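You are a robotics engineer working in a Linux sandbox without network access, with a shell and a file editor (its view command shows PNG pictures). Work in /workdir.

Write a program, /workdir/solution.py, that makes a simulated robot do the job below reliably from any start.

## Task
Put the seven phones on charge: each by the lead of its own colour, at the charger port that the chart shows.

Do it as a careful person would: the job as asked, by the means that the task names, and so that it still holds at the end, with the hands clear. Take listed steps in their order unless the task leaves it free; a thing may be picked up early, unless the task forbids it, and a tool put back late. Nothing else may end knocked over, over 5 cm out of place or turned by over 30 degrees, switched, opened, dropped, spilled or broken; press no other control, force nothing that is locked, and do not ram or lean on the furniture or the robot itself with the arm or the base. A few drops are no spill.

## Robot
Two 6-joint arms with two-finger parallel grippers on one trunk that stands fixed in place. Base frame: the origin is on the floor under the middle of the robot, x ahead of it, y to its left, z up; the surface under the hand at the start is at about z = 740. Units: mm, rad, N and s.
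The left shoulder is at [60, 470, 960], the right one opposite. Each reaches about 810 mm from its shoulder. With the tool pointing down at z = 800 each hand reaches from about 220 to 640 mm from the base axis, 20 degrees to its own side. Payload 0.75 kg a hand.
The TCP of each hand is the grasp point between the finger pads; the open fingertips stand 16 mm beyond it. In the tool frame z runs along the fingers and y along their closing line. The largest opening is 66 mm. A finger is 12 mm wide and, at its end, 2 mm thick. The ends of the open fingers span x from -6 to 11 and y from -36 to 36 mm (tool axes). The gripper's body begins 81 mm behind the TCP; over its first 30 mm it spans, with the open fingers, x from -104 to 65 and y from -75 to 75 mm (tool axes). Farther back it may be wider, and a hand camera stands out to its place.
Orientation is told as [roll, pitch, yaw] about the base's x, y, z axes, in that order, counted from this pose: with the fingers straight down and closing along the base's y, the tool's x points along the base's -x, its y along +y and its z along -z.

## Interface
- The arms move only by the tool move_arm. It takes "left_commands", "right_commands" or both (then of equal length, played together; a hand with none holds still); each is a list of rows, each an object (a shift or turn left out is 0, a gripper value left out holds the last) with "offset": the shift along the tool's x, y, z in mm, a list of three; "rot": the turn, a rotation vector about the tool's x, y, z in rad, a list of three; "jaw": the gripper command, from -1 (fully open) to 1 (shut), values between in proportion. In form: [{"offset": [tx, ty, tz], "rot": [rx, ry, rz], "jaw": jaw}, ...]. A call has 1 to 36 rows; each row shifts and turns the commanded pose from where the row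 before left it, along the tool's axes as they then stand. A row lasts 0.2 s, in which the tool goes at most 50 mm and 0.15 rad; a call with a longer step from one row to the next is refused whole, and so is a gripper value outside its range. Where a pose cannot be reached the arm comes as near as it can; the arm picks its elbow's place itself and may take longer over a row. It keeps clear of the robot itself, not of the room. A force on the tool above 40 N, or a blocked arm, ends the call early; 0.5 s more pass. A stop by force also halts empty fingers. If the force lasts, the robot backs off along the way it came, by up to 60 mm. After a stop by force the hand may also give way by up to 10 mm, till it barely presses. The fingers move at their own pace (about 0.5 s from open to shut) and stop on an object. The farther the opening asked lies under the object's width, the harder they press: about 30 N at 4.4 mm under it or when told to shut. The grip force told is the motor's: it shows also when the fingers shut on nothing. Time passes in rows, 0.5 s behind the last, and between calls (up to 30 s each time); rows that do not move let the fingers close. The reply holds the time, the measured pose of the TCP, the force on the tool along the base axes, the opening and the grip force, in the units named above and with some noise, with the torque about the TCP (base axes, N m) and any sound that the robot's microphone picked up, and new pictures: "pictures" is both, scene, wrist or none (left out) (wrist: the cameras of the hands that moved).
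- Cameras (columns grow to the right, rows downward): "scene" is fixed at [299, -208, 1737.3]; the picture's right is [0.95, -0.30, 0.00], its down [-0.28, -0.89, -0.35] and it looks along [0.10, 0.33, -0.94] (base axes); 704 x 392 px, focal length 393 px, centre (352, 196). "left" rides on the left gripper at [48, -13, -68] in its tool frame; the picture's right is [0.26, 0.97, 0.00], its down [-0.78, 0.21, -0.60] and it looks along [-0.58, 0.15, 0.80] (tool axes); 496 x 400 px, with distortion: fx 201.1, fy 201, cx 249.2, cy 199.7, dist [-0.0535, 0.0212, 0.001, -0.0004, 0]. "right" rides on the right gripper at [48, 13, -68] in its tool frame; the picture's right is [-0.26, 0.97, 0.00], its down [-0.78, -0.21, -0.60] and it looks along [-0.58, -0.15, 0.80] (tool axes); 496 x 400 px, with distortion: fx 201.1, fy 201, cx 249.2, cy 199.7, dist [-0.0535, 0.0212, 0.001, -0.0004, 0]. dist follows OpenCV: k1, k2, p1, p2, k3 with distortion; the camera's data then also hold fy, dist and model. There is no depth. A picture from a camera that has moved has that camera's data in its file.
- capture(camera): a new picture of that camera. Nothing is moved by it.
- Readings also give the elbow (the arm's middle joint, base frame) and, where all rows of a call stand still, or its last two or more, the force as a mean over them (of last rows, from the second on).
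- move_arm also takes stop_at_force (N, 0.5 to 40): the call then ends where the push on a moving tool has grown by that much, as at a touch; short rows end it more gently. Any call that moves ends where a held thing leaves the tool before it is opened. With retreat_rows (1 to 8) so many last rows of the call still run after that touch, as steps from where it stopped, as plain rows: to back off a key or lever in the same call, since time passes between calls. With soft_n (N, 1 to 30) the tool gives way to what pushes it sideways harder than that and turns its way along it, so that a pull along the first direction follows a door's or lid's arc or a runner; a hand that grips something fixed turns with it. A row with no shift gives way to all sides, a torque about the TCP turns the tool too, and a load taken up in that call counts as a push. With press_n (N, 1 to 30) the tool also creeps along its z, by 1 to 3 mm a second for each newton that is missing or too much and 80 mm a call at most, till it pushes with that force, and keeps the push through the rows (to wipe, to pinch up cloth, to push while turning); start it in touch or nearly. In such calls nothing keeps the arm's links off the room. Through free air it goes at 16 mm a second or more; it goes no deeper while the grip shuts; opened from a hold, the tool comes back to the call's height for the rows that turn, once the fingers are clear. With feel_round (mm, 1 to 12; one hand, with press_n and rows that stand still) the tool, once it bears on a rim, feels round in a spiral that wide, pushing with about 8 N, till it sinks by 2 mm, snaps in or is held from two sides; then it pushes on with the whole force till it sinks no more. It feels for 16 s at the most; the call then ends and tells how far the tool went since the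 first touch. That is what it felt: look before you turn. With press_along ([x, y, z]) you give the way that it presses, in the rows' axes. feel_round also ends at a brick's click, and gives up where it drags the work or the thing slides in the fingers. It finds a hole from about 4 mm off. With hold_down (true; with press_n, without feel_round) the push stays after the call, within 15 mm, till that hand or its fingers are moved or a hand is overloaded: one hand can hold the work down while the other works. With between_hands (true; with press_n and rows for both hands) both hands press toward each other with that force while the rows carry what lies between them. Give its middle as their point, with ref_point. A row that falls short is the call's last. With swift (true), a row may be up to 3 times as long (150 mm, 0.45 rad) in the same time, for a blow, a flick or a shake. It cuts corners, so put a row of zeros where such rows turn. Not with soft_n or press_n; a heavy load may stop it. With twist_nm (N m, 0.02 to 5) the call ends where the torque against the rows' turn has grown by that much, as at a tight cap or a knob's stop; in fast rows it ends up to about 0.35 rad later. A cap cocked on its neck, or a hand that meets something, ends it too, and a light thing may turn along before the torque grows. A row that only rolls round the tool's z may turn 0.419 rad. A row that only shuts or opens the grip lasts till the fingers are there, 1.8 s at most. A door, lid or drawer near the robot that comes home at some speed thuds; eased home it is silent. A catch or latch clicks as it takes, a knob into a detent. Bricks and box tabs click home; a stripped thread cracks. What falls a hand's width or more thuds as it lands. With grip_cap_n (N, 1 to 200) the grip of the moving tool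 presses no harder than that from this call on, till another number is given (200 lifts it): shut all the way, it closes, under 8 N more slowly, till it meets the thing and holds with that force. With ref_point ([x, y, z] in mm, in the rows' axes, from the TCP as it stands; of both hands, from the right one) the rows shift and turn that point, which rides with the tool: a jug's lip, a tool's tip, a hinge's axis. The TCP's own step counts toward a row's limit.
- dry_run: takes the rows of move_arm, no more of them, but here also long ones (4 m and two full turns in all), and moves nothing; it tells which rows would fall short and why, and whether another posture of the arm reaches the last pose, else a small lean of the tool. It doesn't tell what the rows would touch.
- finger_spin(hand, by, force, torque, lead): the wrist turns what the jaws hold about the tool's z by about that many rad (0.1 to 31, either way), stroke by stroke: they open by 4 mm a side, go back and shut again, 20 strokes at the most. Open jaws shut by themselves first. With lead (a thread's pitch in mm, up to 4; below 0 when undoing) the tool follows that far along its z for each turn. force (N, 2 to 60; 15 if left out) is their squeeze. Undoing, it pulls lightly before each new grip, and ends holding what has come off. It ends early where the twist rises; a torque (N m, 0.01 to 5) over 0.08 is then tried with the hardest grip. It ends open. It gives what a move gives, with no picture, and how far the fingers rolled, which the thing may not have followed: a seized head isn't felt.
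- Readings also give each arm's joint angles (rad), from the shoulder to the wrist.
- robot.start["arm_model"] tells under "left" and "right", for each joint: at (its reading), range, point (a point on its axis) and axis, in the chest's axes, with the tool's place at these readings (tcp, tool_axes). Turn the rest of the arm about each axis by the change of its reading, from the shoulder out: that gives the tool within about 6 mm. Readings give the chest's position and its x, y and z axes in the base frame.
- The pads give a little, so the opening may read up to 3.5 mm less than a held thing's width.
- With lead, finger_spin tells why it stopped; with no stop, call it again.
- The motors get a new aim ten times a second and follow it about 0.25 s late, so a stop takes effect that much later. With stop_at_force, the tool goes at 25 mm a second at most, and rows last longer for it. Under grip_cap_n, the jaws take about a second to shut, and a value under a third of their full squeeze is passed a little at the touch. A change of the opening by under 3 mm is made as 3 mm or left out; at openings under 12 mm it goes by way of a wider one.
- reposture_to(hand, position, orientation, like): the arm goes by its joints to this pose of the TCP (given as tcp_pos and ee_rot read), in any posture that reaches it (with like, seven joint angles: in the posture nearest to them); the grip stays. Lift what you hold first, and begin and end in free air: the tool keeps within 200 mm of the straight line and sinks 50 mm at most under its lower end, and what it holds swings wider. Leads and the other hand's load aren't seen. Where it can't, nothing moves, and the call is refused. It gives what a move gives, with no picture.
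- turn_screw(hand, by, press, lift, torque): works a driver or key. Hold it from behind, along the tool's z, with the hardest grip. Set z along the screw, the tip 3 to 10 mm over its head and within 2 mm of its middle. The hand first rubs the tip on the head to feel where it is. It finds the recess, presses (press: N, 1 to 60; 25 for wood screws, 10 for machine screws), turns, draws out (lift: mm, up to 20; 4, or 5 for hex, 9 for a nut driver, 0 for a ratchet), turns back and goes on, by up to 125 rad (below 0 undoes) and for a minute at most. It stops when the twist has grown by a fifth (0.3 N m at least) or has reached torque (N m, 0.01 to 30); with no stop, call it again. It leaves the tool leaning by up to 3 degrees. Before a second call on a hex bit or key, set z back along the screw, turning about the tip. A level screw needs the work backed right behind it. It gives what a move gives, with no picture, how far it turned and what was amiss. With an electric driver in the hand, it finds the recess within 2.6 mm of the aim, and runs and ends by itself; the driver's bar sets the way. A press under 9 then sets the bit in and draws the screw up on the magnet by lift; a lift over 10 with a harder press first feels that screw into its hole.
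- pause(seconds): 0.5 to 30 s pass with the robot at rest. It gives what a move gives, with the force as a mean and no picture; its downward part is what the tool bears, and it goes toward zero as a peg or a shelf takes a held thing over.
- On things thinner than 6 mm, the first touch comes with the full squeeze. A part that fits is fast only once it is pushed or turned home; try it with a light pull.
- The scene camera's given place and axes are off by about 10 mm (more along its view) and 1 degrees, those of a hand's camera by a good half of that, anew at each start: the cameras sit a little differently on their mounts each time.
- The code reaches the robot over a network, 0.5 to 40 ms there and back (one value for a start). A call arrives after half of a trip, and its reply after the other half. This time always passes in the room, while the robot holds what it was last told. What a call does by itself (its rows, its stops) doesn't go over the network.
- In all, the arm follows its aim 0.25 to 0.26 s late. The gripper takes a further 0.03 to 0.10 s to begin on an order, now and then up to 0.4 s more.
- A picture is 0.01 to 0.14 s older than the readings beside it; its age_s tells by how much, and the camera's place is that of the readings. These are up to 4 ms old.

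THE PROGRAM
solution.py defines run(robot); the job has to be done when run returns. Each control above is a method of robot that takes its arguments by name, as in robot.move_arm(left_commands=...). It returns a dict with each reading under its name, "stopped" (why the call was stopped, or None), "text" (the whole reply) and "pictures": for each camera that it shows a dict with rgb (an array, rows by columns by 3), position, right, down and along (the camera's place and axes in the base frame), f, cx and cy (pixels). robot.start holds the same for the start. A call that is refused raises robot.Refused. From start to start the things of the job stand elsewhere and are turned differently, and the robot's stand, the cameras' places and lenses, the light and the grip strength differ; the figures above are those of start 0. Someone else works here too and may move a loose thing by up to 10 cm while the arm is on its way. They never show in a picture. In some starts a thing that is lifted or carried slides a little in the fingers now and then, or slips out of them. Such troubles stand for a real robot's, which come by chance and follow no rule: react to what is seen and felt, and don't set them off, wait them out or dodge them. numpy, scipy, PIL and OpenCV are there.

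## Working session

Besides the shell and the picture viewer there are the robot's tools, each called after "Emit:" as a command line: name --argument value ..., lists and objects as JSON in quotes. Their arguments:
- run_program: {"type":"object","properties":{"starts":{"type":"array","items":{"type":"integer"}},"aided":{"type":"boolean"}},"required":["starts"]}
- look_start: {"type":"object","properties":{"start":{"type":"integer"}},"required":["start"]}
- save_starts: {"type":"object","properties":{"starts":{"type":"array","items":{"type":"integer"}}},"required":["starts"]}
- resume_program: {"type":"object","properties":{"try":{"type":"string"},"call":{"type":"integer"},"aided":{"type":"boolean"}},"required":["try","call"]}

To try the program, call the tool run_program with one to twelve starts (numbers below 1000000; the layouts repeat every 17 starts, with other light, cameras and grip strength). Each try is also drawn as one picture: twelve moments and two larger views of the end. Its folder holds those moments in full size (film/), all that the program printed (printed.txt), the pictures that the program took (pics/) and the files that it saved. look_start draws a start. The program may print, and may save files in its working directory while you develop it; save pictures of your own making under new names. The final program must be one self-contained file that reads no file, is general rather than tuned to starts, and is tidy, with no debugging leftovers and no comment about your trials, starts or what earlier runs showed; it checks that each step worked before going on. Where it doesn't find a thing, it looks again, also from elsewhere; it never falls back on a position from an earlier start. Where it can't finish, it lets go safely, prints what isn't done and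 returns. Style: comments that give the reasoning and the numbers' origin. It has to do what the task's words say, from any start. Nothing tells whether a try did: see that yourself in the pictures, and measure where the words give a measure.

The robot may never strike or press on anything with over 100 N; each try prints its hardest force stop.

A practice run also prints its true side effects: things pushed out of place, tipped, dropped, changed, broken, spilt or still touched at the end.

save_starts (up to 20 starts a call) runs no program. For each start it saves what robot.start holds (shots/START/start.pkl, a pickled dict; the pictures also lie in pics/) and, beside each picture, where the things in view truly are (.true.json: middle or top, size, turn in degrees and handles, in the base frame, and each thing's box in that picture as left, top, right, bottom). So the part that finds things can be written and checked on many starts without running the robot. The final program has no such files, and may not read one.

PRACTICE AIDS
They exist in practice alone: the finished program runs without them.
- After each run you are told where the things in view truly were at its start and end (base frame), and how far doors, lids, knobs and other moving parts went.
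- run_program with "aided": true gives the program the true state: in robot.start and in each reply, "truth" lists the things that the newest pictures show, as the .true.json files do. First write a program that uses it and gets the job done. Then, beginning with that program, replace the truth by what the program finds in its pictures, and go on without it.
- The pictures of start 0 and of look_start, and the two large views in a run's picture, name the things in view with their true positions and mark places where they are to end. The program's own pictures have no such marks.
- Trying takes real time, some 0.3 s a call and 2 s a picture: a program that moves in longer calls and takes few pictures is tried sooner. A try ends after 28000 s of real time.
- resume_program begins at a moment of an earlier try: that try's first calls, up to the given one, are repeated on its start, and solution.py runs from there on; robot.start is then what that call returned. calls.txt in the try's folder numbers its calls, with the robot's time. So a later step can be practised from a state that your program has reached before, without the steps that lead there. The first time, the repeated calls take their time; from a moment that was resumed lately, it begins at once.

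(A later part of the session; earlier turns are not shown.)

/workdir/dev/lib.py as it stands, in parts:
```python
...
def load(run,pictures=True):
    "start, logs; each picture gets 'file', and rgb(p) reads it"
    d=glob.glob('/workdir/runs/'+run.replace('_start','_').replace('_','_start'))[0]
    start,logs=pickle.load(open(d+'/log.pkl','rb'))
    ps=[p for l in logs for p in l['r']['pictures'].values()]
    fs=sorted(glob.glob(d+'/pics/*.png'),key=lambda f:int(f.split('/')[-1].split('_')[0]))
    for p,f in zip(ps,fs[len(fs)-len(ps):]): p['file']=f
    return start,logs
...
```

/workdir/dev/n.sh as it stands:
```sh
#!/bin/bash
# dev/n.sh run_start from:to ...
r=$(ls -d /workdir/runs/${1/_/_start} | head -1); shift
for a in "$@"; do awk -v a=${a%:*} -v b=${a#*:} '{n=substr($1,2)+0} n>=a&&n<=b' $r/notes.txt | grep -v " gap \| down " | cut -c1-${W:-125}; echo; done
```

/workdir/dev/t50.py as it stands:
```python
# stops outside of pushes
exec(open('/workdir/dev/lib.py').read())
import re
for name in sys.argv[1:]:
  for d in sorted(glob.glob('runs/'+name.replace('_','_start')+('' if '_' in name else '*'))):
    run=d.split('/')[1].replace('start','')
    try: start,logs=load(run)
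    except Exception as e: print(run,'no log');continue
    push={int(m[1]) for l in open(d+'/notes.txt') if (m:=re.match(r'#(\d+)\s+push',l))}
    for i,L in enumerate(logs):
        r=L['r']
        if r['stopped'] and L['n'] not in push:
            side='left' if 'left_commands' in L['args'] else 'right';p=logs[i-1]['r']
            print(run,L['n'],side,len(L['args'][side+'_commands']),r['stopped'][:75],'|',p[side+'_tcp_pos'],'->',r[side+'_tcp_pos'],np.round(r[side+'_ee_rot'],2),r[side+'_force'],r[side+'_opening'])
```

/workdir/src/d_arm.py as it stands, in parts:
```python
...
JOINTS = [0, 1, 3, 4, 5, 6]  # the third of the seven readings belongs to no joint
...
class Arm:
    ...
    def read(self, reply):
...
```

```bash
cd /workdir; sed -n 360,720p src/f_job.py; cat src/g_run.py
```

```text
                # Once it is let go, the cord's spring may swing the plug by as much as 45 degrees.
                for heading in (-45, 45, -20, 20, 0):
                    swung = Pose(turn(heading * DEG * Z), place)
                    if cost < least and not any(g.arm.ease(hand_at(end.plug, swung, g)) > 3 for g in onward):
                        cost += 2 if end.colour == self.current else 0.3
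                if cost < least:
                    least, best = cost, Pose(p=place)
        note('  place', best and best.p, least, costs.min())  #dev
        return best

    # ---- handling them

    def pick(self, end, pose, grip):
        plug, arm = end.plug, self.use(grip.arm)
        hand = hand_at(plug, pose, grip)
        arm.travel(hand.shifted(ROAM_Z * Z), opening=plug.width + 2 * GAP)
        for height, reach in ((50, 10), (16, 5)):
            arm.go(hand.shifted(height * Z), look=True)
            picture = arm.picture()
            arm.locate(picture)
            fit = fit_plug(picture, arm.camera, *end, pose, spread(4, 4, 2, 5 * DEG, 5 * DEG, 6 * DEG), reach)
            note('  aim', fit.share, len(fit.seated), fit.pose.minus(pose) * SC, fit.pose.p)  #dev
            snap(picture, arm.camera, plug, fit.pose)  #dev
            if not shows(picture, arm.camera, *end, fit.pose) or np.linalg.norm(fit.pose.p - pose.p) > 15:
                self.doubted.append((end, middle_of(end, pose)))
                raise Trouble("the plug is not where it was seen")
            if fit.share > 0.45:
                self.seen[end] = pose = fit.pose
                hand = hand_at(plug, pose, grip)
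        # A finger that lands on a neighbour may yet fit in closer to the plug.
        left, right = under(self.foreign(end, pose), pose, -grip.back - 7, 7 - grip.back,
                            plug.width / 2 + 3, plug.width / 2 + GAP + 4).reshape(2, -1).sum(1)
        for aside in (0, 3, 4.5):
            beside = hand.shifted(np.copysign(aside, right - left) * hand.R[:, 1])
            if aside:
                note('  SIDESTEP', aside, left, right)  #dev
                arm.go(beside.shifted(18 * Z))
            if arm.descend(beside):
                break
        self.shut(end, pose, grip)
        if not self.hold.lie:
            self.doubted += 2 * [(end, middle_of(end, pose))]
            self.let_go()
            raise Trouble("the fingers shut on something else than the plug alone")

    def shut(self, end, pose, grip):
        grip.arm.grip(0)
        note('  shut', grip.arm.opening, grip.arm.reply[grip.arm.side + '_grasp_force'], grip.arm.hand.minus(hand_at(end.plug, pose, grip)) * SC)  #dev
        self.hold = Hold(end, grip, pose)

    def let_go(self):
        if self.hold.home:
            self.seated.add(self.hold.end)
            self.seen[self.hold.end] = Pose(p=self.mouths[self.hold.end])
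        arm, plug, self.hold = self.hold.arm, self.hold.plug, None
        arm.grip(plug.width + 2 * GAP)
        arm.nudge(-45 * arm.hand.R[:, 2], pace=15)
        arm.rise()

    def put_down(self, place):
        hold = self.hold
        # A low carry disturbs other leads least, but the loops of plugged ones stand off the table.
        way = np.linspace(hold.tip, place.p, 30)
        loops = cv2.dilate(self.foreign(hold.end), np.ones((31, 31)))
        height = CARRY_Z if sample(loops, cells(way)).max() > 0.6 or clearance(way, self.columns) < 15 else 22
        hold.lift(self.columns, height)
        # A plug that stands on its side tips over when it is let go leaning by more than 30 degrees.
        roll = self.chance.choice([-42, 42]) * DEG * hold.askew
        note('  lay', hold.lie, height, roll)  #dev
        hold.lay_down(place, height, roll)
        self.seen[hold.end] = place
        self.let_go()

    def shift(self, end, pose):
        """Lays a plug that is in the way, turned away or on the other hand's side where it can be taken."""
        options = sorted(self.grips(end.plug, pose, self.foreign(end, pose)), key=lambda o: o[1] - min(o[0], 14))
        for _, _, grip in options[:12]:
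            if place := self.free_place(end, grip, pose.p):
                # Cords may have moved since that part of the table was last seen.
                self.overlook(place.p * [1, 1, 0], 200)
                place = self.free_place(end, grip, pose.p) or place
                note('  shift', grip.arm.side, grip.lean / DEG, grip.back)  #dev
                self.pick(end, pose, grip)
                self.drags[end] = 0
                return self.put_down(place)
        self.drag(end, pose)

    def drag_options(self, end, pose, way):
        """(cost, plug or bare cord, where to take it, where to leave it, grip, where the plug then lies)"""
        foreign = self.foreign(end, pose, way)
        at_fingers, at_plug = cv2.blur(foreign, (11, 11)), cv2.blur(foreign, (17, 23))
        lies = middle_of(end, pose) if pose else way[0]
        holds = [(end.plug, pose, 0.0)] if pose else []
        for k in range(2, len(way) - 2, 2):
            along = way[k + 2] - way[k - 2]
            heading = np.arctan(along[1] / (along[0] or 1e-9))
            holds.append((BARE, Pose(turn(heading * Z), way[k]), np.linalg.norm(way[0] - lies) + 5 * k))
        lengths = np.repeat([40, 60, 85, 115], 13)
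        steps, parts = lengths[:, None] * np.tile(COMPASS[6:19], (4, 1)), np.linspace(0, 1, 30)[:, None]
        for plug, start, trailing in holds:
            spot = start(-plug.length / 2 * X)
            # The plug follows like a trailer, once the slack is taken up.
            pulled = np.linalg.norm(spot + steps - lies, axis=1) - trailing
            ends_up = lies + unit(spot + steps - lies) * pulled[:, None]
            # A cord that the fingers meet is pushed for all the rest of their way.
            ploughed = (sample(at_fingers, cells(spot + parts[..., None] * steps)) * (1 - parts)).mean(0) * lengths ** 2
            costs = (ploughed / 40 + 60 * sample(at_plug, cells(ends_up)) + 2 * self.snared(end, ends_up)
                     + (lengths + trailing) / 60 + 2 * (plug is BARE) + 30 * (pulled < (30 if pose else 55)))
            for other in self.seated.intersection(ends_of(end.colour)):
                # Neither draw the cord taut to the plugged end, nor pinch that end's strand as well.
                costs += 30 * (np.linalg.norm(spot + steps - self.mouths[other], axis=1) + trailing > CORD)
                strands = under(self.leads[end.colour], start, -10, 10, 0.5, 7).mean() / 0.29
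                costs += 15 * (plug is BARE) * max(strands - 1.2, 0)
            for ease, drawback, grip in self.grips(plug, start, foreign):
                for k in np.argsort(costs)[:15]:
                    goal = Pose(p=(spot + steps[k] + plug.length / 2 * X) * [1, 1, 0] + plug.height / 2 * Z)
                    yield costs[k] + drawback - min(ease, 8) / 2, plug, start, goal, grip, ends_up[k]

    def drag(self, end, pose=None):
        """Slides a plug into the open, by its body or its cord; what is not lifted hooks nothing."""
        self.lost.discard(end)
        self.drags[end] += 1
        options = sorted(self.drag_options(end, pose, self.follow_cord(end, pose)), key=lambda option: option[0])
        for cost, plug, start, goal, grip, ends_up in options[:300]:
            arm, hand = grip.arm, hand_at(plug, goal, grip)
            if arm.ease(hand) > 0 and clearance(hand(hand_points(plug.width + 2 * GAP)), self.columns) > 2:
                break
        else:
            raise Trouble("neither it nor its cord lies where a hand can take it")
        note('  drag', cost, plug.name, start.p, start.heading / DEG, goal.p, ends_up, arm.side, grip.lean / DEG, grip.back)  #dev
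        if plug is BARE:
            self.use(arm).travel(hand_at(plug, start, grip).shifted(ROAM_Z * Z), opening=plug.width + 2 * GAP)
            arm.go(hand_at(plug, start, grip).shifted(16 * Z))
            arm.descend(hand_at(plug, start, grip))
            self.shut(End(end.colour, BARE), start, grip)
        else:
            self.pick(end, start, grip)
        arm.nudge(6 * Z)
        # The joints' friction reads as up to 15 N; much more than that means that something is snagged.
        arm.go(hand.shifted(5 * Z), pace=5, stop_at_force=25)
        self.seen[end] = Pose(p=ends_up + end.plug.length / 2 * X)
        self.let_go()

    def detour(self, end):
        """A phone's cord hangs across the port below it and curves toward its own; go round the other side."""
        for colour, plug in self.seated:
            phone, port = (self.mouths[End(colour, kind)][1] for kind in (NARROW, WIDE))
            if plug is NARROW and end.plug is WIDE and abs(phone - self.mouths[end][1]) < 20:
                # Half a plug, a finger and half a cord make 12 mm; as much again is to spare.
                return phone + np.copysign(24, phone - port) - self.mouths[end][1]
        return 0.0

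    def connect(self, end):
        """One go at getting the plug home, or at least to a better place."""
        pose = self.sitting(end)[1] if end in self.unlatched else None
        self.unlatched.discard(end)
        if not pose:
            pose = self.find(end)
            if self.drags[end] < 2 and self.hemmed(end, pose):
                return self.drag(end, pose)
        grip = self.direct_grip(end, pose)
        if grip is None:
            return self.shift(end, pose)
        self.pick(end, pose, grip)
        self.drags[end] = 0
        self.hold.check()
        self.hold.lift(self.columns)
        self.hold.check()
        self.seen[end] = Pose(p=self.mouths[end] - 40 * X)
        self.hold.insert(self.mouths[end], self.detour(end))
        self.let_go()

    def recover(self):
        """Lays down what is held, rather than dropping it, and takes the hand out of the way."""
        hold = self.hold
        try:
            if hold and hold.plug is not BARE and not hold.home and hold.arm.opening > 0.5 and (hold.tip[2] > 14 or hold.askew):
                if place := self.free_place(hold.end, hold.grip, hold.tip):
                    self.put_down(place)
        except Trouble as trouble:
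            print(f"While laying the plug down, {trouble}.")
        try:
            if self.hold:
                self.let_go()
            for arm in set(self.arms) - self.parked:
                arm.rise()
        except Trouble as trouble:
            print(f"While drawing back, {trouble}.")

    # ---- choosing what comes next

    def loose(self, colour):
        return [end for end in ends_of(colour) if end not in self.seated]

    def course(self, colour):
        """Along the station: where this lead's wide and narrow plug lie, and where they go."""
        goals = [self.mouths[end][1] for end in ends_of(colour)]
        return [self.seen[end].p[1] if end in self.seen else goal for end, goal in zip(ends_of(colour), goals)] + goals

    def sequence(self, colour):
        """The order of a lead's two ends."""
        wide, narrow, port, phone = self.course(colour)
        # Where the ends have to swap sides the wide one goes first, or its cord would press the phone's
        # cord against the ports. Otherwise the first is the one that leaves the other farther aside.
        if (wide - narrow) * (port - phone) < 0 or (port - narrow - wide + phone) * (port - phone) > 0:
            return ends_of(colour)
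        return ends_of(colour)[::-1]

    def snare(self, colour, end, places):
        """From 0 to 1: how surely a lead, once plugged in, covers a plug whose middle lies at these places."""
        wide, narrow, port, phone = self.course(colour)
        if end.colour == colour:
            first = self.sequence(colour)[0]
            return (end != first) * np.clip((42 - abs(places[..., 1] - self.mouths[first][1])) / 15, 0, 1)
        # The springy cord settles in a loop 145 mm long, or in a curl at 115 mm where its ends have
        # swapped sides. Either ends in a bend of 30 mm radius that leans toward the phone's side.
        reach = 115 if (wide - narrow) * (port - phone) < 0 else 145
        bend = port + np.copysign(65, phone - port) + (phone - port) / 4
        hull = np.array([[50, port, 0], [-55, port, 0], [50, phone, 0], [30 - reach, bend, 0]]) @ COMPASS.T
        outside = (places @ COMPASS.T - (hull + [[5], [5], [0], [30]]).max(0)).max(-1)
        return np.clip((35 - outside) / 20, 0, 1)

    def trailed(self, end, places):
        """Where a plug's middle gets to when its lead's other end is plugged in."""
        first = self.sequence(end.colour)[0]
        if end == first or first in self.seated:
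            return places
        # The cord's spring pushes it up to the charger, unless it lies well to one side.
        drawn = abs(places[..., 1:2] - self.mouths[first][1]) < 75
        return places + drawn * np.maximum(-38 - places[..., :1], 0) * X

    def snared(self, end, places):
        """The same for all leads; those whose turn is yet to come may well come after this plug's."""
        total, trailed = 0, self.trailed(end, places)
        for colour in COLOURS:
            sure = len(self.loose(colour)) < 2 or colour in (self.current, end.colour)
            weight = 1 if sure else 0.2 * (end.colour != self.current)
            total += weight * np.maximum(self.snare(colour, end, places), 0.6 * self.snare(colour, end, trailed))
        return total

    def covering(self, colour, end):
        """From 0 to 1: how near to this plug the other lead crosses or touches the plug's own."""
        if min(abs(y - self.seen[end].p[1]) for y in self.course(colour)[:2]) > 150:
            return 0.0  # too far off; what shows of its colour here is a blend of others
        zone = np.mgrid[-140:6:2, -14:15:2, 0:1].T
        near = np.clip((zone[..., 0] + 140) / 100, 0, 1)
        found = sample(self.leads[colour], cells(self.seen[end](zone))) > 0.5
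        return np.sort(near * found, None)[-8:].mean()

    def hindrance(self, first, later):
        """How much trouble it makes to plug in one lead while another still lies on the table."""
        wide, narrow, port, phone = self.course(first)
        cost = 0.3 * (abs(phone - self.course(later)[2]) < 20)  # its cord would hang over the other's port
        for end in self.seen.keys() - self.seated:
            middle = middle_of(end, self.seen[end])
            if end.colour == first:
                cost += 3 * self.covering(later, end)  # lifting it would throw the other lead about
            elif end.colour == later:
                swept = (middle[1] - (wide + narrow) / 2) * (middle[1] - (port + phone) / 2) < 0
                snared = max(self.snare(first, end, place) for place in (middle, self.trailed(end, middle)))
                cost += 1.5 * snared + 0.35 * swept
        return cost

    def first_of(self, colours):
        """The first lead of the order in which these get least in each other's way."""
        cost = {pair: self.hindrance(*pair) for pair in permutations(colours, 2)}
        order = min(permutations(colours), key=lambda order: sum(cost[pair] for pair in combinations(order, 2)))
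        note('order', *order, sum(cost[pair] for pair in combinations(order, 2)), [(a[0] + b[0], round(float(cost[a, b]), 1)) for a, b in combinations(order, 2) if cost[a, b] > 0.5])  #dev
        return order[0]

    def in_the_way(self, end):
        """Whether a loose plug would be covered once the current lead, or its first end, is plugged in."""
        middle = middle_of(end, self.seen[end])
        if end.colour != self.current:
            return self.snare(self.current, end, middle) > 0.5
        if len(self.loose(end.colour)) < 2 or end == self.sequence(end.colour)[0]:
            return False
        plugged = [colour for colour in COLOURS if colour == end.colour or len(self.loose(colour)) < 2]
        trailed = self.trailed(end, middle)
        return max(self.snare(colour, end, trailed) - (colour != end.colour) * self.snare(colour, end, middle)
                   for colour in plugged) > 0.5

    def clear(self, end):
        pose = self.find(end)
        if self.in_the_way(end):
            (self.drag if self.hemmed(end, pose) else self.shift)(end, pose)

    def make_room(self):
        """Moves plugs that are in the way: the outer ones first, and the lead's own last."""
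        middle = np.mean(self.course(self.current)[2:])
        for end in sorted(self.seen.keys() - self.seated - self.unlatched,
                          key=lambda end: (end.colour == self.current, -abs(self.seen[end].p[1] - middle))):
            for _ in range(2):
                if self.in_the_way(end):
                    save_job(self); note('===== room', end.colour, end.plug.name)  #dev
                    self.attempt(self.clear, end)
                    overview(self, self.seen[end].p[1], 'room ' + end.colour + ' ' + end.plug.name)  #dev

    def attempt(self, action, *ends):
        """Does one thing, and tidies up if it goes wrong. Returns whether it went well."""
        try:
            action(*ends)
            return True
        except Exception as trouble:  # whatever it was, the hand must not be left as it is
            note('TROUBLE', trouble if isinstance(trouble, Trouble) else 'BUG ' + __import__('traceback').format_exc())  #dev
            print("".join(f"The {plug.name} {colour} plug: " for colour, plug in ends) + f"{trouble}.")
            self.recover()
            return False

    def plug_in(self, colour):
        """Both ends go in one after the other, before other leads can bury the second."""
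        self.current = colour
        self.make_room()
        for end in self.sequence(colour):
            mishaps = 0
            for _ in range(7):
                self.attempt(self.audit)
                if end in self.seated or CALL[0] > CAP: break  #dev
                #final if end in self.seated:
                #final     break
                if mishaps > 1 or mishaps and end in self.lost:
                    save_job(self); note('===== tug', end.colour, end.plug.name)  #dev
                    mishaps = 0
                    self.attempt(self.drag, end)
                else:
                    save_job(self); note('=====', end.colour, end.plug.name, time.process_time())  #dev
                    mishaps += not self.attempt(self.connect, end)
            overview(self, self.mouths[end][1] * .5, end.colour + ' ' + end.plug.name)  #dev

    def prepare(self):
        for arm in self.arms[::-1]:
            self.calibrate(arm)
        self.read_chart()

    def work(self):
        failures = Counter()
        # Seven turns do it if all goes well; the rest are for plugs that come out again.
        for _ in range(24):
            save_job(self); note('===== survey', time.process_time())  #dev
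            self.attempt(self.audit)
            self.attempt(self.survey if any(map(self.loose, COLOURS)) else self.review)
            waiting = [colour for colour in COLOURS if self.loose(colour) and failures[colour] < 4]
            if not waiting:
                return
            if CALL[0] > CAP: return  #dev
            colour = self.first_of([c for c in waiting if failures[c] == min(failures[c] for c in waiting)])
            self.plug_in(colour)
            failures[colour] += bool(self.loose(colour))


def run(robot):
    robot = Spy(robot)  #dev
    job = Job(robot)
    try:
        if RESUME: load_job(job, RESUME)  #dev
        else: job.prepare()  #dev
        #final job.prepare()
        job.work()
    except Trouble as trouble:
        print(f"Giving up: {trouble}.")
        job.recover()
    finally: dump(robot.start)  #dev
    for arm in job.arms:
        try:
            job.park(arm)
        except Trouble as trouble:
            print(f"While parking, {trouble}.")
    left = [f"the {plug.name} {colour} plug" for colour in COLOURS for plug in (WIDE, NARROW)
            if End(colour, plug) not in job.seated]
    print("Not plugged in: " + ", ".join(left) + "." if left else "All seven phones are on charge.")
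```

```bash
cd /workdir; cat > dev/t53.py <<'E'
exec(open('/workdir/dev/lib.py').read())
run=sys.argv[1];a,b=map(int,sys.argv[2:4])
start,logs=load(run)
prev=None
for l in logs:
    if a<=l['n']<=b:
        r=l['r'];ar=l['args']
        s=ar.get('hand') or ('left' if 'left_commands' in ar else 'right')
        print(l['n'],'REPOST' if 'position' in ar else len(ar.get(s+'_commands',[])),s[0],np.round(r[s+'_tcp_pos'],1),np.round(r[s+'_ee_rot'],2),np.round(np.array(r[s+'_joint angles'])[JOINTS],2),np.round(r[s+'_force']),r[s+'_opening'],round(r['clock'],1),(r['stopped'] or '')[:30],np.round(ar['position'],1) if 'position' in ar else '', np.round(ar['orientation'],2) if 'position' in ar else '')
E
python3 dev/t53.py 027_22 1 135 | cut -c1-220 | grep -B1 -A1 -E "REPOST|force|blocked" | head -80
```

```text
10 5 r [429.1 -29.6 843.1] [-0.02 -0.62  0.06] [ 1.04  0.71  1.35 -0.71  0.86  1.41] [-1. -0. -4.] 66.0 23.2   
11 REPOST r [429.2 -28.9 843.2] [-0.02 -0.62  0.06] [ 1.04  0.71  1.35 -0.71  0.85  1.41] [2. 6. 0.] 66.0 23.9  [433.6 -28.1 856.2] [ 0.   -0.64  0.05]
12 17 r [ 300.5 -447.6  996.7] [-0.    0.01  0.  ] [ 0.09 -0.36  2.15 -0.    1.36  0.09] [5. 1. 2.] 66.0 27.9   
--
21 5 l [435.4 179.4 837.5] [-0.02 -0.55  0.06] [ 0.83  0.42  1.88 -0.77  0.6   1.48] [-0. -1. -5.] 66.0 49.3   
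22 REPOST l [433.9 179.2 836.6] [-0.02 -0.54  0.06] [ 0.83  0.42  1.88 -0.76  0.6   1.47] [-1. -0. -1.] 66.0 50.0  [437.7 176.2 846.4] [-0.04 -0.56  0.07]
23 15 l [491.1 430.7 888. ] [-0.09  0.15  0.01] [0.04 0.46 1.52 0.1  1.32 0.03] [-7.  0. -0.] 66.0 53.6   
--
49 5 l [295.1  36.8 836.8] [ 0.03 -0.43  0.04] [ 1.24  0.58  1.56 -0.52  0.97  1.58] [ 1. -1. -4.] 23.8 115.0   
50 REPOST l [295.1  36.7 837.2] [ 0.03 -0.43  0.04] [ 1.24  0.58  1.56 -0.52  0.97  1.57] [ 1.  0. -4.] 23.8 115.7  [296.3  27.1 857.5] [-0.02 -0.45  0.05]
51 9 l [400.7  69.1 836.7] [-0.06  0.21  0.  ] [0.79 0.81 1.07 0.2  1.36 0.75] [-8.  8.  1.] 65.7 118.0   
--
73 5 r [381.6  21.1 842.8] [-0.05 -0.53  0.06] [ 1.15  0.82  1.1  -0.56  1.07  1.34] [ 0. -1. -4.] 27.8 168.0   
74 REPOST r [381.8  21.4 844. ] [-0.05 -0.53  0.06] [ 1.15  0.82  1.1  -0.56  1.08  1.34] [-0. -0. -4.] 27.8 168.7  [383.1  30.6 871.4] [ 0.   -0.56  0.04]
75 5 r [412.9  13.  833. ] [-0.02 -0.24  0.03] [ 1.01  0.96  0.8  -0.22  1.27  1.03] [ -7. -12.   2.] 65.8 170.2   
--
110 5 l [471.7 102.8 837.7] [ 0.   -0.43  0.05] [ 0.84  0.66  1.4  -0.44  0.86  1.14] [ 1. -0. -4.] 27.8 224.7   
111 REPOST l [471.7 102.7 838. ] [ 0.   -0.43  0.05] [ 0.84  0.66  1.4  -0.44  0.86  1.14] [-0.  0. -4.] 27.8 225.4  [475.5  94.4 862.8] [-0.04 -0.46  0.06]
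112 16 l [300.3 449.8 995.8] [0.   0.01 0.  ] [ 0.09 -0.36  2.15 -0.    1.36  0.09] [ 5. -1.  1.] 27.8 229.1   
```

```bash
cd /workdir; cat dev/devbase.py | head -70; sed -n 70,120p src/f_job.py
```

```text
import pickle, time, os, sys, gzip
np.set_printoptions(suppress=True, linewidth=200, precision=2, legacy='1.25')
SC=np.r_[1,1,1,57.3,57.3,57.3]
RESUME=None;CAP=1000;OVERVIEW=False;DBG=[];LOG=[];SNAPS=[];NOTE=[];CALL=[0]
class Spy:
    """records every call"""
    def __init__(s,robot): s.robot=robot;s.start=robot.start;s.Refused=robot.Refused;s.n=0
    def __getattr__(s,name):
        f=getattr(s.robot,name)
        def g(**k):
            r=f(**k);s.n+=1;CALL[0]=s.n
            LOG.append(dict(n=s.n,name=name,args=k,r=dict(r,pictures={c:{a:b for a,b in p.items() if a!='rgb'} for c,p in r['pictures'].items()})));return r
        return g
def fmt(x):
    if isinstance(x,(float,np.floating)): return '%.2f'%x
    if isinstance(x,tuple): return '('+' '.join(fmt(y) for y in x)+')'
    return str(x)
def note(*a):
    with open('notes.txt','a') as f: f.write('#%d '%CALL[0]+' '.join(fmt(x) for x in a)+'\n')
def show(pic,cam,items,sc=3,box=None):
    im=cv2.resize(pic.rgb[:,:,::-1],None,fx=sc,fy=sc,interpolation=cv2.INTER_CUBIC).clip(0,255).astype(np.uint8)
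    for plug,pose in items:
        e=plug_outline(plug,(pose.inv()@cam).p);uv=pic.pixels(cam.inv()(pose(e.points)))
        for u in uv[::2]: cv2.circle(im,(int((u[0]+.5)*sc),int((u[1]+.5)*sc)),1,(255,255,0) if plug is WIDE else (255,0,255),-1)
        u=pic.pixels(cam.inv()(pose([plug.tongue,0,0])));cv2.circle(im,(int((u[0]+.5)*sc),int((u[1]+.5)*sc)),1,(0,0,255),-1)
    if box:
        u=pic.pixels(cam.inv()(items[0][1]([-8,0,0])));im=cv2.getRectSubPix(im,(box*sc,box*sc),(float(u[0]*sc),float(u[1]*sc)))
    return im[::-1,::-1].copy()
def snap(pic,cam,plug,pose):
    os.makedirs('snaps',exist_ok=True);im=show(pic,cam,[(plug,pose)],3,100);cv2.putText(im,str(CALL[0]),(3,14),0,.5,(255,255,255),1)
    SNAPS.append(0);cv2.imwrite('snaps/%04d_%d.png'%(CALL[0],len(SNAPS)),im)
def save_job(job,name=None):
    k=lambda e:(e.colour,e.plug.name)
    pickle.dump(dict(arms={a.side:dict(state=a.state,doubt=a.doubt,wood=a.wood,mount=(a.mount.R,a.mount.p),command=(a.command.R,a.command.p)) for a in job.arms},
      parked=[a.side for a in job.parked],seen={k(e):(v.R,v.p) for e,v in job.seen.items()},seated=[k(e) for e in job.seated],unlatched=[k(e) for e in job.unlatched],popped={k(e):v for e,v in job.redone.items()},drags={k(e):v for e,v in job.drags.items()},
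      mouths={k(e):v for e,v in job.mouths.items()},current=job.current,latched=sum(a.snaps-a.pops for a in job.arms),leads={c:(10*v).astype(np.uint8) for c,v in job.leads.items()}),gzip.open(name or 'job%d.pkl'%CALL[0],'wb',1))
def load_job(job,name):
    d=pickle.load((gzip.open if open(name,'rb').read(2)==b'\x1f\x8b' else open)(name,'rb'));E=lambda k:End(k[0],{'wide':WIDE,'narrow':NARROW}[k[1]])
    for a in job.arms:
        v=d['arms'][a.side];a.state=v['state'];a.doubt=v['doubt'];a.wood=v['wood'];a.mount=Pose(*v['mount']);a.command=Pose(*v['command'])
    job.parked={a for a in job.arms if a.side in d['parked']}
    job.seen={E(k):Pose(*v) for k,v in d['seen'].items()};job.seated={E(k) for k in d['seated']};job.unlatched={E(k) for k in d.get('unlatched',())}
    for a in job.arms: a.snaps=a.pops=0
    job.arms[0].snaps=d.get('latched',len(job.seated))
    job.redone=Counter({E(k):v for k,v in d.get('popped',{}).items()});job.drags=Counter({E(k):v for k,v in d.get('drags',{}).items()})
    job.mouths={E(k):v for k,v in d['mouths'].items()};job.current=d.get('current');job.leads={c:np.where(v==3,.1,v/10).astype(np.float32) for c,v in d.get('leads',job.leads).items()}
def dump(start=None):
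    pickle.dump((start,LOG),open('log.pkl','wb'))
def tru(r,name):
    for t in r.get('truth') or []:
        if t['name']==name: return t['centre'],t['yaw'],t['tilt']
def extra(r):
    return [l for l in r['text'].split('\n') if not l.startswith(('left','right','chest','clock'))]
PORTS=dict(red=2,white=1,green=5,yellow=3,blue=4,purple=7,orange=6);SLOTS=dict(zip('red white green yellow blue purple orange'.split(),range(7)))
def ortho(pic,cam,z=4.0,sc=1.5,box=(110,-290,330,-330)):
    x,y=np.meshgrid(np.arange(box[0],box[1],-1/sc),np.arange(box[2],box[3],-1/sc),indexing='ij')
    uv=pic.pixels(cam.inv()(np.stack([x,y,np.full_like(x,z)],-1)))
    ok=pic.inside(uv)&(sample(pic.fingers,uv)==0)
    return (sample(pic.rgb,uv)*ok[...,None])[:,:,::-1].clip(0,255).astype(np.uint8)
def overview(job,y=0,label=''):
    if not OVERVIEW: return
    arm,pic=job.overlook(np.array([-150.,y,0]),300)
    im=ortho(pic,arm.camera);cv2.putText(im,'%d %s'%(CALL[0],label),(3,20),0,.7,(255,255,255),2)
    os.makedirs('over',exist_ok=True);cv2.imwrite('over/%04d.png'%CALL[0],im)
MOS={}
def mosaic(arm,p,first,last):
    x,y=np.meshgrid(np.arange(110,-290,-1.),np.arange(450,-450,-1.),indexing='ij');P=np.stack([x,y,np.full_like(x,3)],-1)
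    if first: MOS.update(im=np.zeros(x.shape+(3,),np.float32),best=np.zeros(x.shape))
        for dx, dy, dz in ((0, 0, 0), (-30, -60, 20), (0, 50, 40), (-50, 0, 60)):
            arm.swing(arm.chain.posture(aim([x + dx, y + dy, 850 + dz], -20 * DEG)), opening=66, look=True)
            shots = [(arm.picture(), arm.opening)]
            arm.grip(34, look=True)
            mount = fit_mount(arm.side, shots + [(arm.picture(), arm.opening)])
            note('mount', arm.side, mount and mount.minus(nominal_mount(arm.side)) * SC)  #dev
            if mount:
                arm.mount = mount
                return
        raise Trouble(f"the {arm.side} camera does not make out its fingers")

    def find_station(self, arm):
        y = 150 if arm.side == "left" else 0
        for x, dy, z, lean in ((420, 0, 910, 42), (400, 50, 890, 35), (400, -30, 930, 30), (370, 90, 900, 42)):
            arm.swing(arm.chain.posture(aim([x, y + dy * arm.sign, z], lean * DEG)), opening=66, look=True)
            picture = arm.picture()
            if arm.locate(picture, afresh=True):
                return self.read_labels(arm, picture)
            note('NO LOCK', arm.side)  #dev
        raise Trouble(f"the {arm.side} camera does not find the charger")

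    def read_labels(self, arm, picture):
        self.chart += chart_votes(picture, arm.camera)
        self.phones += phone_votes(picture, arm.camera)

    def look_at_station(self, arm, hand):
        if arm.ease(hand) > 0:
            self.use(arm).travel(hand, opening=66, look=True)
            picture = arm.picture()
            c = arm.hand  #dev
            if fit := arm.locate(picture):
                self.read_labels(arm, picture)
            note('  cal', fit and (fit.share, len(fit.seated), arm.hand.minus(c) * SC))  #dev

    def calibrate(self, arm):
        """The joints read degrees wrong; views of the station from several postures tell by how much."""
        self.find_mount(self.use(arm))
        self.find_station(arm)
        y = 75 if arm.side == "left" else -130
        for x, dy, z, lean, heading in ((-60, 0, 140, 35, 0), (-30, 50, 115, 20, 0), (-80, 80, 100, 15, -20),
                                        (-80, -40, 90, 35, 15), (-70, 0, 70, 35, 0)):
            self.look_at_station(arm, aim([x, y + dy * arm.sign, z], lean * DEG, heading * arm.sign * DEG))
        arm.rise()
        note(arm.state * np.r_[1, 1, 1, [57.3] * 7, SC, SC])  #dev

    def read_chart(self):
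        """Gives each plug its mouth, looking again from further places while anything is in doubt."""
        for y in (0, 120, -120, 220, -220, 60, -60, 170, -170):
            ports, slots = settle(self.chart), settle(self.phones)
            note('chart', ports, slots, len(self.chart), len(self.phones))  #dev
            if ports and slots:
```

```bash
cd /workdir; python3 dev/t50.py 027 | cut -c1-200 | awk '{print}' | head -90
```

```text
027_19 233 left 4 stopped in row 4 (left hand): the force on the tool passed its limit at 40  | [375.0, 176.8, 772.3] -> [375.4, 177.1, 772.5] [-0.01  0.    0.49] [-2.6, 1.3, 3.6] 15.4
027_19 289 left 4 stopped in row 3 (left hand): the force on the tool passed its limit at 44  | [441.2, 301.3, 768.4] -> [441.5, 301.1, 768.7] [-0.02 -0.27  0.07] [-2.7, 1.4, 3.0] 27.2
027_19 299 left 4 stopped in row 3 (left hand): the force on the tool passed its limit at 43  | [440.5, 300.9, 768.1] -> [440.9, 300.8, 768.4] [-0.01 -0.27  0.07] [-3.4, 2.3, 3.8] 27.2
027_19 307 left 4 stopped in row 3 (left hand): the force on the tool passed its limit at 48  | [411.1, 300.2, 771.3] -> [411.3, 300.3, 771.8] [-0.01 -0.02  0.09] [-1.5, -0.1, 0.9] 15.2
027_19 317 left 4 stopped in row 3 (left hand): the force on the tool passed its limit at 43  | [440.7, 299.8, 768.2] -> [441.2, 299.7, 768.6] [-0.01 -0.26  0.09] [-3.1, 1.7, 3.7] 27.2
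027_19 327 left 4 stopped in row 3 (left hand): the force on the tool passed its limit at 43  | [440.0, 299.4, 768.2] -> [440.5, 299.2, 768.5] [-0.01 -0.26  0.09] [-3.6, 1.4, 3.5] 27.2
027_19 334 left 4 stopped in row 3 (left hand): the force on the tool passed its limit at 41  | [318.4, 254.6, 771.6] -> [318.6, 254.5, 771.8] [-0.01 -0.01  0.09] [-0.7, 1.1, 2.6] 14.9
027_19 344 left 4 stopped in row 3 (left hand): the force on the tool passed its limit at 42  | [440.1, 300.1, 768.3] -> [441.1, 299.9, 768.4] [-0.01 -0.26  0.09] [-2.6, 1.3, 3.2] 27.4
027_19 354 left 4 stopped in row 3 (left hand): the force on the tool passed its limit at 42  | [436.2, 257.6, 768.1] -> [437.1, 257.4, 768.4] [-0.01 -0.26  0.06] [-1.6, 1.2, 0.7] 24.2
027_19 364 left 4 stopped in row 3 (left hand): the force on the tool passed its limit at 41  | [435.3, 257.5, 768.5] -> [436.0, 257.2, 768.6] [-0.01 -0.26  0.05] [-1.2, 1.3, 1.9] 23.8
027_19 372 left 4 stopped in row 2 (left hand): the force on the tool passed its limit at 40  | [416.9, 257.3, 771.4] -> [417.1, 257.4, 771.9] [-0.   -0.    0.01] [-1.1, 0.3, 0.5] 14.7
027_19 382 left 4 stopped in row 3 (left hand): the force on the tool passed its limit at 40  | [436.6, 254.8, 768.3] -> [437.2, 254.3, 768.4] [-0.02 -0.26  0.09] [-2.5, 2.3, 1.3] 23.8
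027_19 392 left 4 stopped in row 4 (left hand): the force on the tool passed its limit at 40  | [436.7, 254.4, 768.0] -> [437.8, 254.0, 768.3] [-0.01 -0.26  0.08] [-3.3, 1.7, 2.0] 24.0
027_19 399 left 4 stopped in row 3 (left hand): the force on the tool passed its limit at 45  | [330.0, 299.0, 771.4] -> [330.3, 298.6, 771.5] [-0.01 -0.01 -0.02] [-0.6, 0.8, 3.1] 15.0
027_19 409 left 4 stopped in row 4 (left hand): the force on the tool passed its limit at 40  | [435.5, 254.8, 767.8] -> [435.9, 254.6, 768.0] [-0.01 -0.27  0.09] [-2.9, 2.2, 1.2] 23.8
027_19 471 right 6 stopped in row 3 (right hand): the force on the tool passed its limit at 40 | [494.2, -79.1, 798.9] -> [494.5, -75.0, 797.7] [-0.02 -0.4  -0.05] [4.4, 6.0, 2.3] 11.8
027_19 495 right 5 stopped in row 2 (right hand): the force on the tool passed its limit at 40 | [495.0, -79.2, 799.2] -> [495.1, -75.3, 798.0] [-0.02 -0.41 -0.05] [5.0, 7.3, 2.2] 11.8
027_19 1094 left 20 stopped in row 18 (left hand): the force on the tool changed by as much as  | [347.8, 317.8, 756.4] -> [316.2, 321.0, 773.6] [-0.07 -0.12 -0.  ] [2.2, -2.0, 1.1] 1.9
027_19 1123 left 15 stopped in row 15 (left hand): the force on the tool changed by as much as  | [354.9, 331.1, 756.2] -> [356.7, 358.0, 770.8] [-0.04 -0.1  -0.01] [2.1, -3.4, 0.5] 1.4
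027_21 418 left 6 stopped in row 4 (left hand): the force on the tool passed its limit at 40  | [496.5, 53.3, 800.3] -> [500.5, 41.4, 798.2] [ 0.08 -0.53 -0.06] [7.4, -11.2, 0.2] 11.8
027_21 443 left 5 stopped in row 3 (left hand): the force on the tool passed its limit at 40  | [494.1, 53.4, 798.9] -> [495.4, 45.7, 797.3] [ 0.08 -0.55 -0.06] [7.1, -9.8, 0.2] 11.8
027_21 490 left 6 stopped in row 4 (left hand): the force on the tool passed its limit at 40  | [494.5, 51.7, 798.3] -> [495.4, 43.0, 796.1] [ 0.09 -0.48 -0.06] [5.3, -8.5, 1.1] 11.8
027_21 514 left 5 stopped in row 3 (left hand): the force on the tool passed its limit at 40  | [494.7, 51.9, 798.2] -> [495.4, 45.6, 797.0] [ 0.08 -0.57 -0.07] [6.5, -9.3, 0.8] 11.8
027_21 556 left 5 stopped in row 3 (left hand): the force on the tool passed its limit at 40  | [494.4, 51.4, 798.8] -> [494.6, 47.5, 797.5] [ 0.09 -0.57 -0.06] [3.7, -7.7, 1.3] 11.8
027_22 127 left 6 stopped in row 6 (left hand): the force on the tool passed its limit at 40  | [491.6, 7.1, 794.2] -> [492.2, -9.0, 795.5] [-0.   -0.54 -0.02] [4.9, -9.0, 2.8] 11.9
027_30 716 left 16 stopped in row 9 (left hand): the arm was blocked; the commanded pose is no | [514.8, 4.6, 856.5] -> [515.7, 135.4, 845.5] [ 0.14 -0.15 -0.23] [-10.3, 6.6, -0.2] 66.0
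027_31 102 left 6 stopped in row 4 (left hand): the force on the tool passed its limit at 40  | [492.8, -6.9, 799.1] -> [493.4, -19.0, 798.5] [ 0.05 -0.72 -0.1 ] [7.5, -12.5, -1.0] 11.8
027_31 126 left 6 stopped in row 4 (left hand): the force on the tool passed its limit at 40  | [488.2, -7.0, 799.9] -> [488.3, -14.6, 799.5] [ 0.06 -0.66 -0.08] [7.0, -10.9, 0.5] 11.8
027_31 168 left 6 stopped in row 5 (left hand): the force on the tool passed its limit at 40  | [490.4, -8.1, 800.9] -> [490.9, -18.7, 800.8] [ 0.05 -0.59 -0.08] [7.7, -13.0, 0.7] 11.8
027_31 192 left 6 stopped in row 4 (left hand): the force on the tool passed its limit at 40  | [489.0, -5.7, 800.0] -> [488.9, -15.3, 799.2] [ 0.05 -0.67 -0.08] [7.0, -12.2, -0.1] 11.8
027_31 230 left 6 stopped in row 4 (left hand): the force on the tool passed its limit at 40  | [489.3, -5.8, 800.2] -> [491.1, -18.1, 799.4] [ 0.05 -0.66 -0.09] [9.9, -13.2, -0.8] 11.8
027_31 398 left 5 stopped in row 4 (left hand): the force on the tool passed its limit at 40  | [492.4, 170.3, 798.6] -> [499.8, 164.8, 793.1] [ 0.07 -0.46 -0.06] [7.2, -6.6, -0.4] 11.8
027_31 663 right 6 stopped in row 4 (right hand): the force on the tool passed its limit at 40 | [501.3, -62.9, 781.1] -> [502.1, -56.3, 777.3] [-0.06 -0.24  0.11] [6.9, 8.8, -0.6] 11.8
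027_31 1055 left 6 stopped in row 5 (left hand): the force on the tool passed its limit at 40  | [495.3, -5.9, 800.7] -> [496.7, -20.1, 799.9] [ 0.05 -0.55 -0.07] [10.1, -14.6, 0.6] 11.8
027_32 275 right 6 stopped in row 2 (right hand): the force on the tool passed its limit at 40 | [492.0, -68.5, 800.1] -> [491.8, -67.1, 800.5] [-0.04 -0.56  0.02] [2.5, 4.7, 3.3] 12.2
027_32 710 left 6 stopped in row 4 (left hand): the force on the tool passed its limit at 40  | [502.6, 6.4, 798.3] -> [502.4, -6.1, 798.2] [ 0.06 -0.61 -0.03] [6.4, -11.6, 1.4] 11.9
027_32 734 left 6 stopped in row 5 (left hand): the force on the tool passed its limit at 40  | [500.0, 1.3, 798.3] -> [500.3, -6.5, 798.7] [ 0.06 -0.57 -0.04] [6.8, -10.9, 2.6] 12.2
027_32 752 right 4 stopped in row 4 (right hand): the force on the tool passed its limit at 40 | [360.9, -403.6, 762.9] -> [364.1, -403.3, 763.2] [-0.03  0.03  1.46] [0.8, -0.1, 6.2] 13.9
027_32 769 left 6 stopped in row 3 (left hand): the force on the tool passed its limit at 40  | [498.2, 4.6, 797.6] -> [498.3, -2.0, 797.8] [ 0.06 -0.62 -0.03] [6.9, -12.2, 1.8] 12.2
027_32 793 left 6 stopped in row 4 (left hand): the force on the tool passed its limit at 40  | [496.2, 5.7, 797.6] -> [496.3, -4.7, 797.4] [ 0.06 -0.61 -0.03] [5.7, -11.9, 1.8] 12.2
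027_32 832 left 6 stopped in row 4 (left hand): the force on the tool passed its limit at 40  | [491.6, 5.1, 797.2] -> [491.6, -2.6, 796.7] [ 0.06 -0.52 -0.03] [5.2, -7.4, 0.6] 12.2
027_32 945 left 6 stopped in row 4 (left hand): the force on the tool passed its limit at 40  | [496.0, 6.1, 798.1] -> [495.9, -2.2, 798.1] [ 0.06 -0.61 -0.03] [6.7, -9.6, 1.6] 12.2
027_32 970 left 6 stopped in row 4 (left hand): the force on the tool passed its limit at 40  | [494.5, 5.5, 798.0] -> [494.5, -3.2, 797.8] [ 0.06 -0.62 -0.03] [5.9, -10.4, 1.3] 12.2
027_32 1010 left 6 stopped in row 4 (left hand): the force on the tool passed its limit at 40  | [500.7, 4.3, 798.5] -> [500.8, -3.2, 798.8] [ 0.06 -0.53 -0.04] [3.9, -8.8, 1.4] 12.2
027_32 1034 left 6 stopped in row 4 (left hand): the force on the tool passed its limit at 40  | [495.1, 8.6, 798.1] -> [496.4, -6.7, 797.0] [ 0.07 -0.63 -0.05] [8.0, -13.6, 0.8] 12.2
027_32 1055 right 15 stopped in row 15 (right hand): the force on the tool changed by as much as | [315.5, 27.9, 756.5] -> [304.4, 52.0, 757.0] [-0.05 -0.04 -0.1 ] [1.4, 2.5, 1.1] 2.3
027_38 500 left 7 stopped in row 7 (left hand): the held thing left the tool; the commanded p | [462.2, 240.0, 761.9] -> [460.5, 241.8, 822.7] [ 0.05 -0.57  1.09] [-0.9, 0.2, 0.0] 0.0
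027_38 794 right 6 stopped in row 3 (right hand): the force on the tool passed its limit at 40 | [486.0, -18.1, 800.1] -> [486.7, -10.3, 799.6] [-0.02 -0.67  0.07] [6.7, 11.1, -0.9] 12.0
027_38 819 right 6 stopped in row 5 (right hand): the force on the tool passed its limit at 40 | [488.6, -14.3, 799.3] -> [490.6, -3.7, 798.0] [-0.02 -0.72  0.07] [7.3, 10.6, -0.7] 12.0
027_38 895 right 5 stopped in row 3 (right hand): the force on the tool passed its limit at 40 | [482.1, -23.3, 789.1] -> [484.7, -25.3, 782.6] [-0.04 -0.96  0.03] [5.2, 7.9, -3.4] 11.9
027_38 934 right 6 stopped in row 5 (right hand): the force on the tool passed its limit at 40 | [484.6, -14.9, 795.8] -> [485.9, 0.5, 795.7] [-0.03 -0.88  0.08] [3.7, 8.9, -1.3] 12.0
027_38 1091 right 6 stopped in row 3 (right hand): the force on the tool passed its limit at 40 | [489.9, -13.7, 799.0] -> [492.6, -7.0, 798.3] [-0.38 -0.67  0.31] [6.8, 13.4, -0.4] 12.0
027_38 1464 left 5 stopped in row 4 (left hand): the force on the tool passed its limit at 40  | [496.0, 217.2, 794.1] -> [497.4, 217.0, 793.8] [ 0.49 -0.56 -0.29] [-0.2, -2.6, 2.2] 12.0
027_38 1488 left 6 stopped in row 4 (left hand): the force on the tool passed its limit at 40  | [498.5, 213.8, 796.2] -> [505.0, 212.0, 796.9] [ 0.78 -0.34 -0.33] [6.6, -7.3, 1.5] 7.0
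027_38 1807 left 15 stopped in row 12 (left hand): the force on the tool passed its limit at 40 | [317.4, 178.3, 759.8] -> [283.0, 157.9, 760.4] [ 0.03 -0.02  0.2 ] [-1.8, -0.5, 1.7] 0.0
027_47 496 left 6 stopped in row 5 (left hand): the force on the tool passed its limit at 40  | [497.8, -1.0, 797.1] -> [498.0, -14.0, 797.4] [ 0.07 -0.61 -0.12] [4.2, -7.7, 0.4] 12.0
027_47 520 left 6 stopped in row 4 (left hand): the force on the tool passed its limit at 40  | [495.1, -1.7, 794.9] -> [495.0, -13.3, 794.2] [ 0.08 -0.63 -0.13] [7.1, -13.0, 0.7] 12.2
027_47 559 left 6 stopped in row 5 (left hand): the force on the tool passed its limit at 40  | [492.1, -0.5, 797.0] -> [493.2, -14.9, 796.3] [ 0.09 -0.64 -0.14] [7.9, -12.8, -0.7] 12.2
027_49 303 left 7 stopped in row 6 (left hand): the held thing left the tool; the commanded p | [486.6, 17.7, 757.4] -> [479.5, 21.0, 811.1] [ 0.04 -0.44 -0.48] [5.2, -6.5, -0.5] 0.0
027_49 719 left 6 stopped in row 5 (left hand): the force on the tool passed its limit at 40  | [493.5, 5.4, 798.2] -> [493.9, -5.4, 797.3] [ 0.06 -0.58 -0.03] [6.6, -11.1, 1.6] 12.0
027_49 888 left 5 stopped in row 4 (left hand): the held thing left the tool; the commanded p | [537.2, 174.8, 813.5] -> [494.2, 186.3, 808.8] [ 0.06 -0.44  0.02] [-0.1, 0.5, 0.4] 0.0
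027_64 527 left 20 stopped in row 13 (left hand): the force on the tool changed by as much as  | [394.4, 38.9, 758.2] -> [397.5, 78.6, 766.9] [-0.04 -0.03  0.64] [-3.1, 6.5, 2.7] 1.6
```

```bash
cd /workdir; python3 dev/t53.py 027_22 112 132 | cut -c1-200; W=200 dev/n.sh 027_22 112:132
```

```text
112 16 l [300.3 449.8 995.8] [0.   0.01 0.  ] [ 0.09 -0.36  2.15 -0.    1.36  0.09] [ 5. -1.  1.] 27.8 229.1   
113 15 r [ 486.9 -131.4  830.6] [-0.03 -0.05  0.03] [ 0.69  0.8   1.09 -0.06  1.23  0.68] [-8. -8.  0.] 65.8 232.7   
114 15 r [ 300.4 -448.2  996.4] [-0.01  0.01  0.  ] [ 0.1  -0.35  2.15 -0.01  1.36  0.1 ] [5. 2. 1.] 65.8 237.1   
115 21 l [466.3 -74.6 828.6] [-0.06 -0.65 -0.66] [ 0.97  0.94  0.97 -0.22  0.6   0.43] [-7. 10.  2.] 23.8 241.8   
116 4 l [467.6 -77.5 800.5] [-0.07 -0.66 -0.66] [ 0.97  1.    0.97 -0.24  0.53  0.45] [ 0. -0.  3.] 23.8 243.1   
117 4 l [467.8 -76.5 765.8] [-0.07 -0.67 -0.65] [ 0.97  1.06  0.97 -0.28  0.47  0.5 ] [-1.  1.  3.] 23.8 244.6   
118 4 l [469.2 -78.  767.2] [-0.07 -0.66 -0.65] [ 0.96  1.07  0.95 -0.27  0.49  0.49] [-7.  9.  2.] 23.8 246.0   
119 4 l [471.4 -78.7 768.5] [-0.07 -0.66 -0.65] [ 0.96  1.07  0.93 -0.26  0.5   0.48] [-7. 10.  3.] 23.8 247.3   
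120 4 l [472.6 -78.3 763.9] [-0.07 -0.66 -0.65] [ 0.96  1.08  0.92 -0.26  0.5   0.48] [-7. 10.  3.] 23.8 248.7   
121 4 l [473.7 -79.6 761.9] [-0.07 -0.66 -0.65] [ 0.96  1.1   0.91 -0.26  0.5   0.48] [-7. 10.  4.] 23.8 250.0   
122 3 l [474.  -80.  761.9] [-0.08 -0.66 -0.64] [ 0.96  1.1   0.9  -0.25  0.5   0.47] [-7. 10.  3.] 11.8 251.3   
123 8 l [474.2 -76.1 814.3] [-0.06 -0.63 -0.65] [ 0.96  1.    0.89 -0.21  0.64  0.42] [ 2. -2. -4.] 11.8 253.4   
124 9 l [485.1  16.4 803.5] [ 0.   -0.55  0.  ] [ 0.96  0.94  1.01 -0.56  0.92  1.24] [  7. -10.  -4.] 11.8 255.7   
125 4 l [490.2  17.8 795.9] [-0.01 -0.56  0.02] [ 0.95  0.96  1.01 -0.58  0.9   1.26] [-6.  8.  3.] 11.8 257.1   
126 4 l [491.6   7.1 794.2] [-0.01 -0.56  0.02] [ 0.96  1.    0.93 -0.56  0.94  1.24] [-21.  17.   9.] 11.8 258.5   
127 6 l [492.2  -9.  795.5] [-0.   -0.54 -0.02] [ 0.96  1.07  0.79 -0.51  1.    1.15] [ 5. -9.  3.] 11.9 260.4 stopped in row 6 (left hand):   
128 4 l [488.9  -5.8 795.2] [-0.   -0.54 -0.02] [ 0.97  1.04  0.84 -0.52  0.98  1.18] [  9. -11.  -0.] 11.8 262.0   
129 5 l [483.5  -1.  814.5] [ 0.02 -0.52 -0.02] [ 0.97  1.    0.85 -0.5   1.04  1.15] [ 2. -3. -4.] 11.8 263.5   
130 8 l [438.7  75.1 823.7] [-0.02 -0.62  0.05] [ 0.99  0.66  1.53 -0.79  0.75  1.57] [ 6. -7. -4.] 11.8 265.6   
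131 6 l [439.7  75.1 767.6] [-0.04 -0.63  0.07] [ 0.99  0.78  1.53 -0.92  0.67  1.74] [-2.  4.  4.] 11.8 267.4   
132 4 l [439.3  75.6 754.4] [-0.04 -0.63  0.07] [ 0.99  0.81  1.53 -0.94  0.66  1.77] [-4.  6.  4.] 11.8 268.7   
#113   find [ -30.51 -208.56    0.  ] narrow 0.94 0.94 [ -28.64 -191.01    4.37] -40.87
#113   hemmed 0 0
#113   grip (8.43 1.05 left 40.00 15)
#116   aim 1.00 67 [ 0.87 -0.39 -0.91 -0.6   0.14 -0.18] [ -27.78 -191.4     3.46]
#117   aim 0.88 59 [ 2.59 -1.43 -0.84 -0.65 -0.51 -0.23] [ -25.19 -192.84    2.63]
#122   shut 11.80 33.00 [0.34 0.13 1.38 0.95 1.03 0.17]
#125   measure 0.89 40 [-2.83  0.12  1.47 -0.38  0.87 -0.28] 11.80
#125   locate (0.90 349 [ 0.46 -0.13  0.09  0.06 -0.02 -0.07])
#126   measure 0.82 37 [-1.14  0.    0.35 -0.17  0.97 -0.  ] 11.80
#126   locate (0.89 323 [-0.38 -0.02  0.29 -0.01 -0.    0.  ])
#127 TROUBLE stopped in row 6 (left hand): the force on the tool passed its limit at 40 N (the readings are from after the stop); the commanded pose is now the measured one
#127   place [-50. -30.   4.] 1.05 0.63
#129   lay flat 78.00 0.00
```

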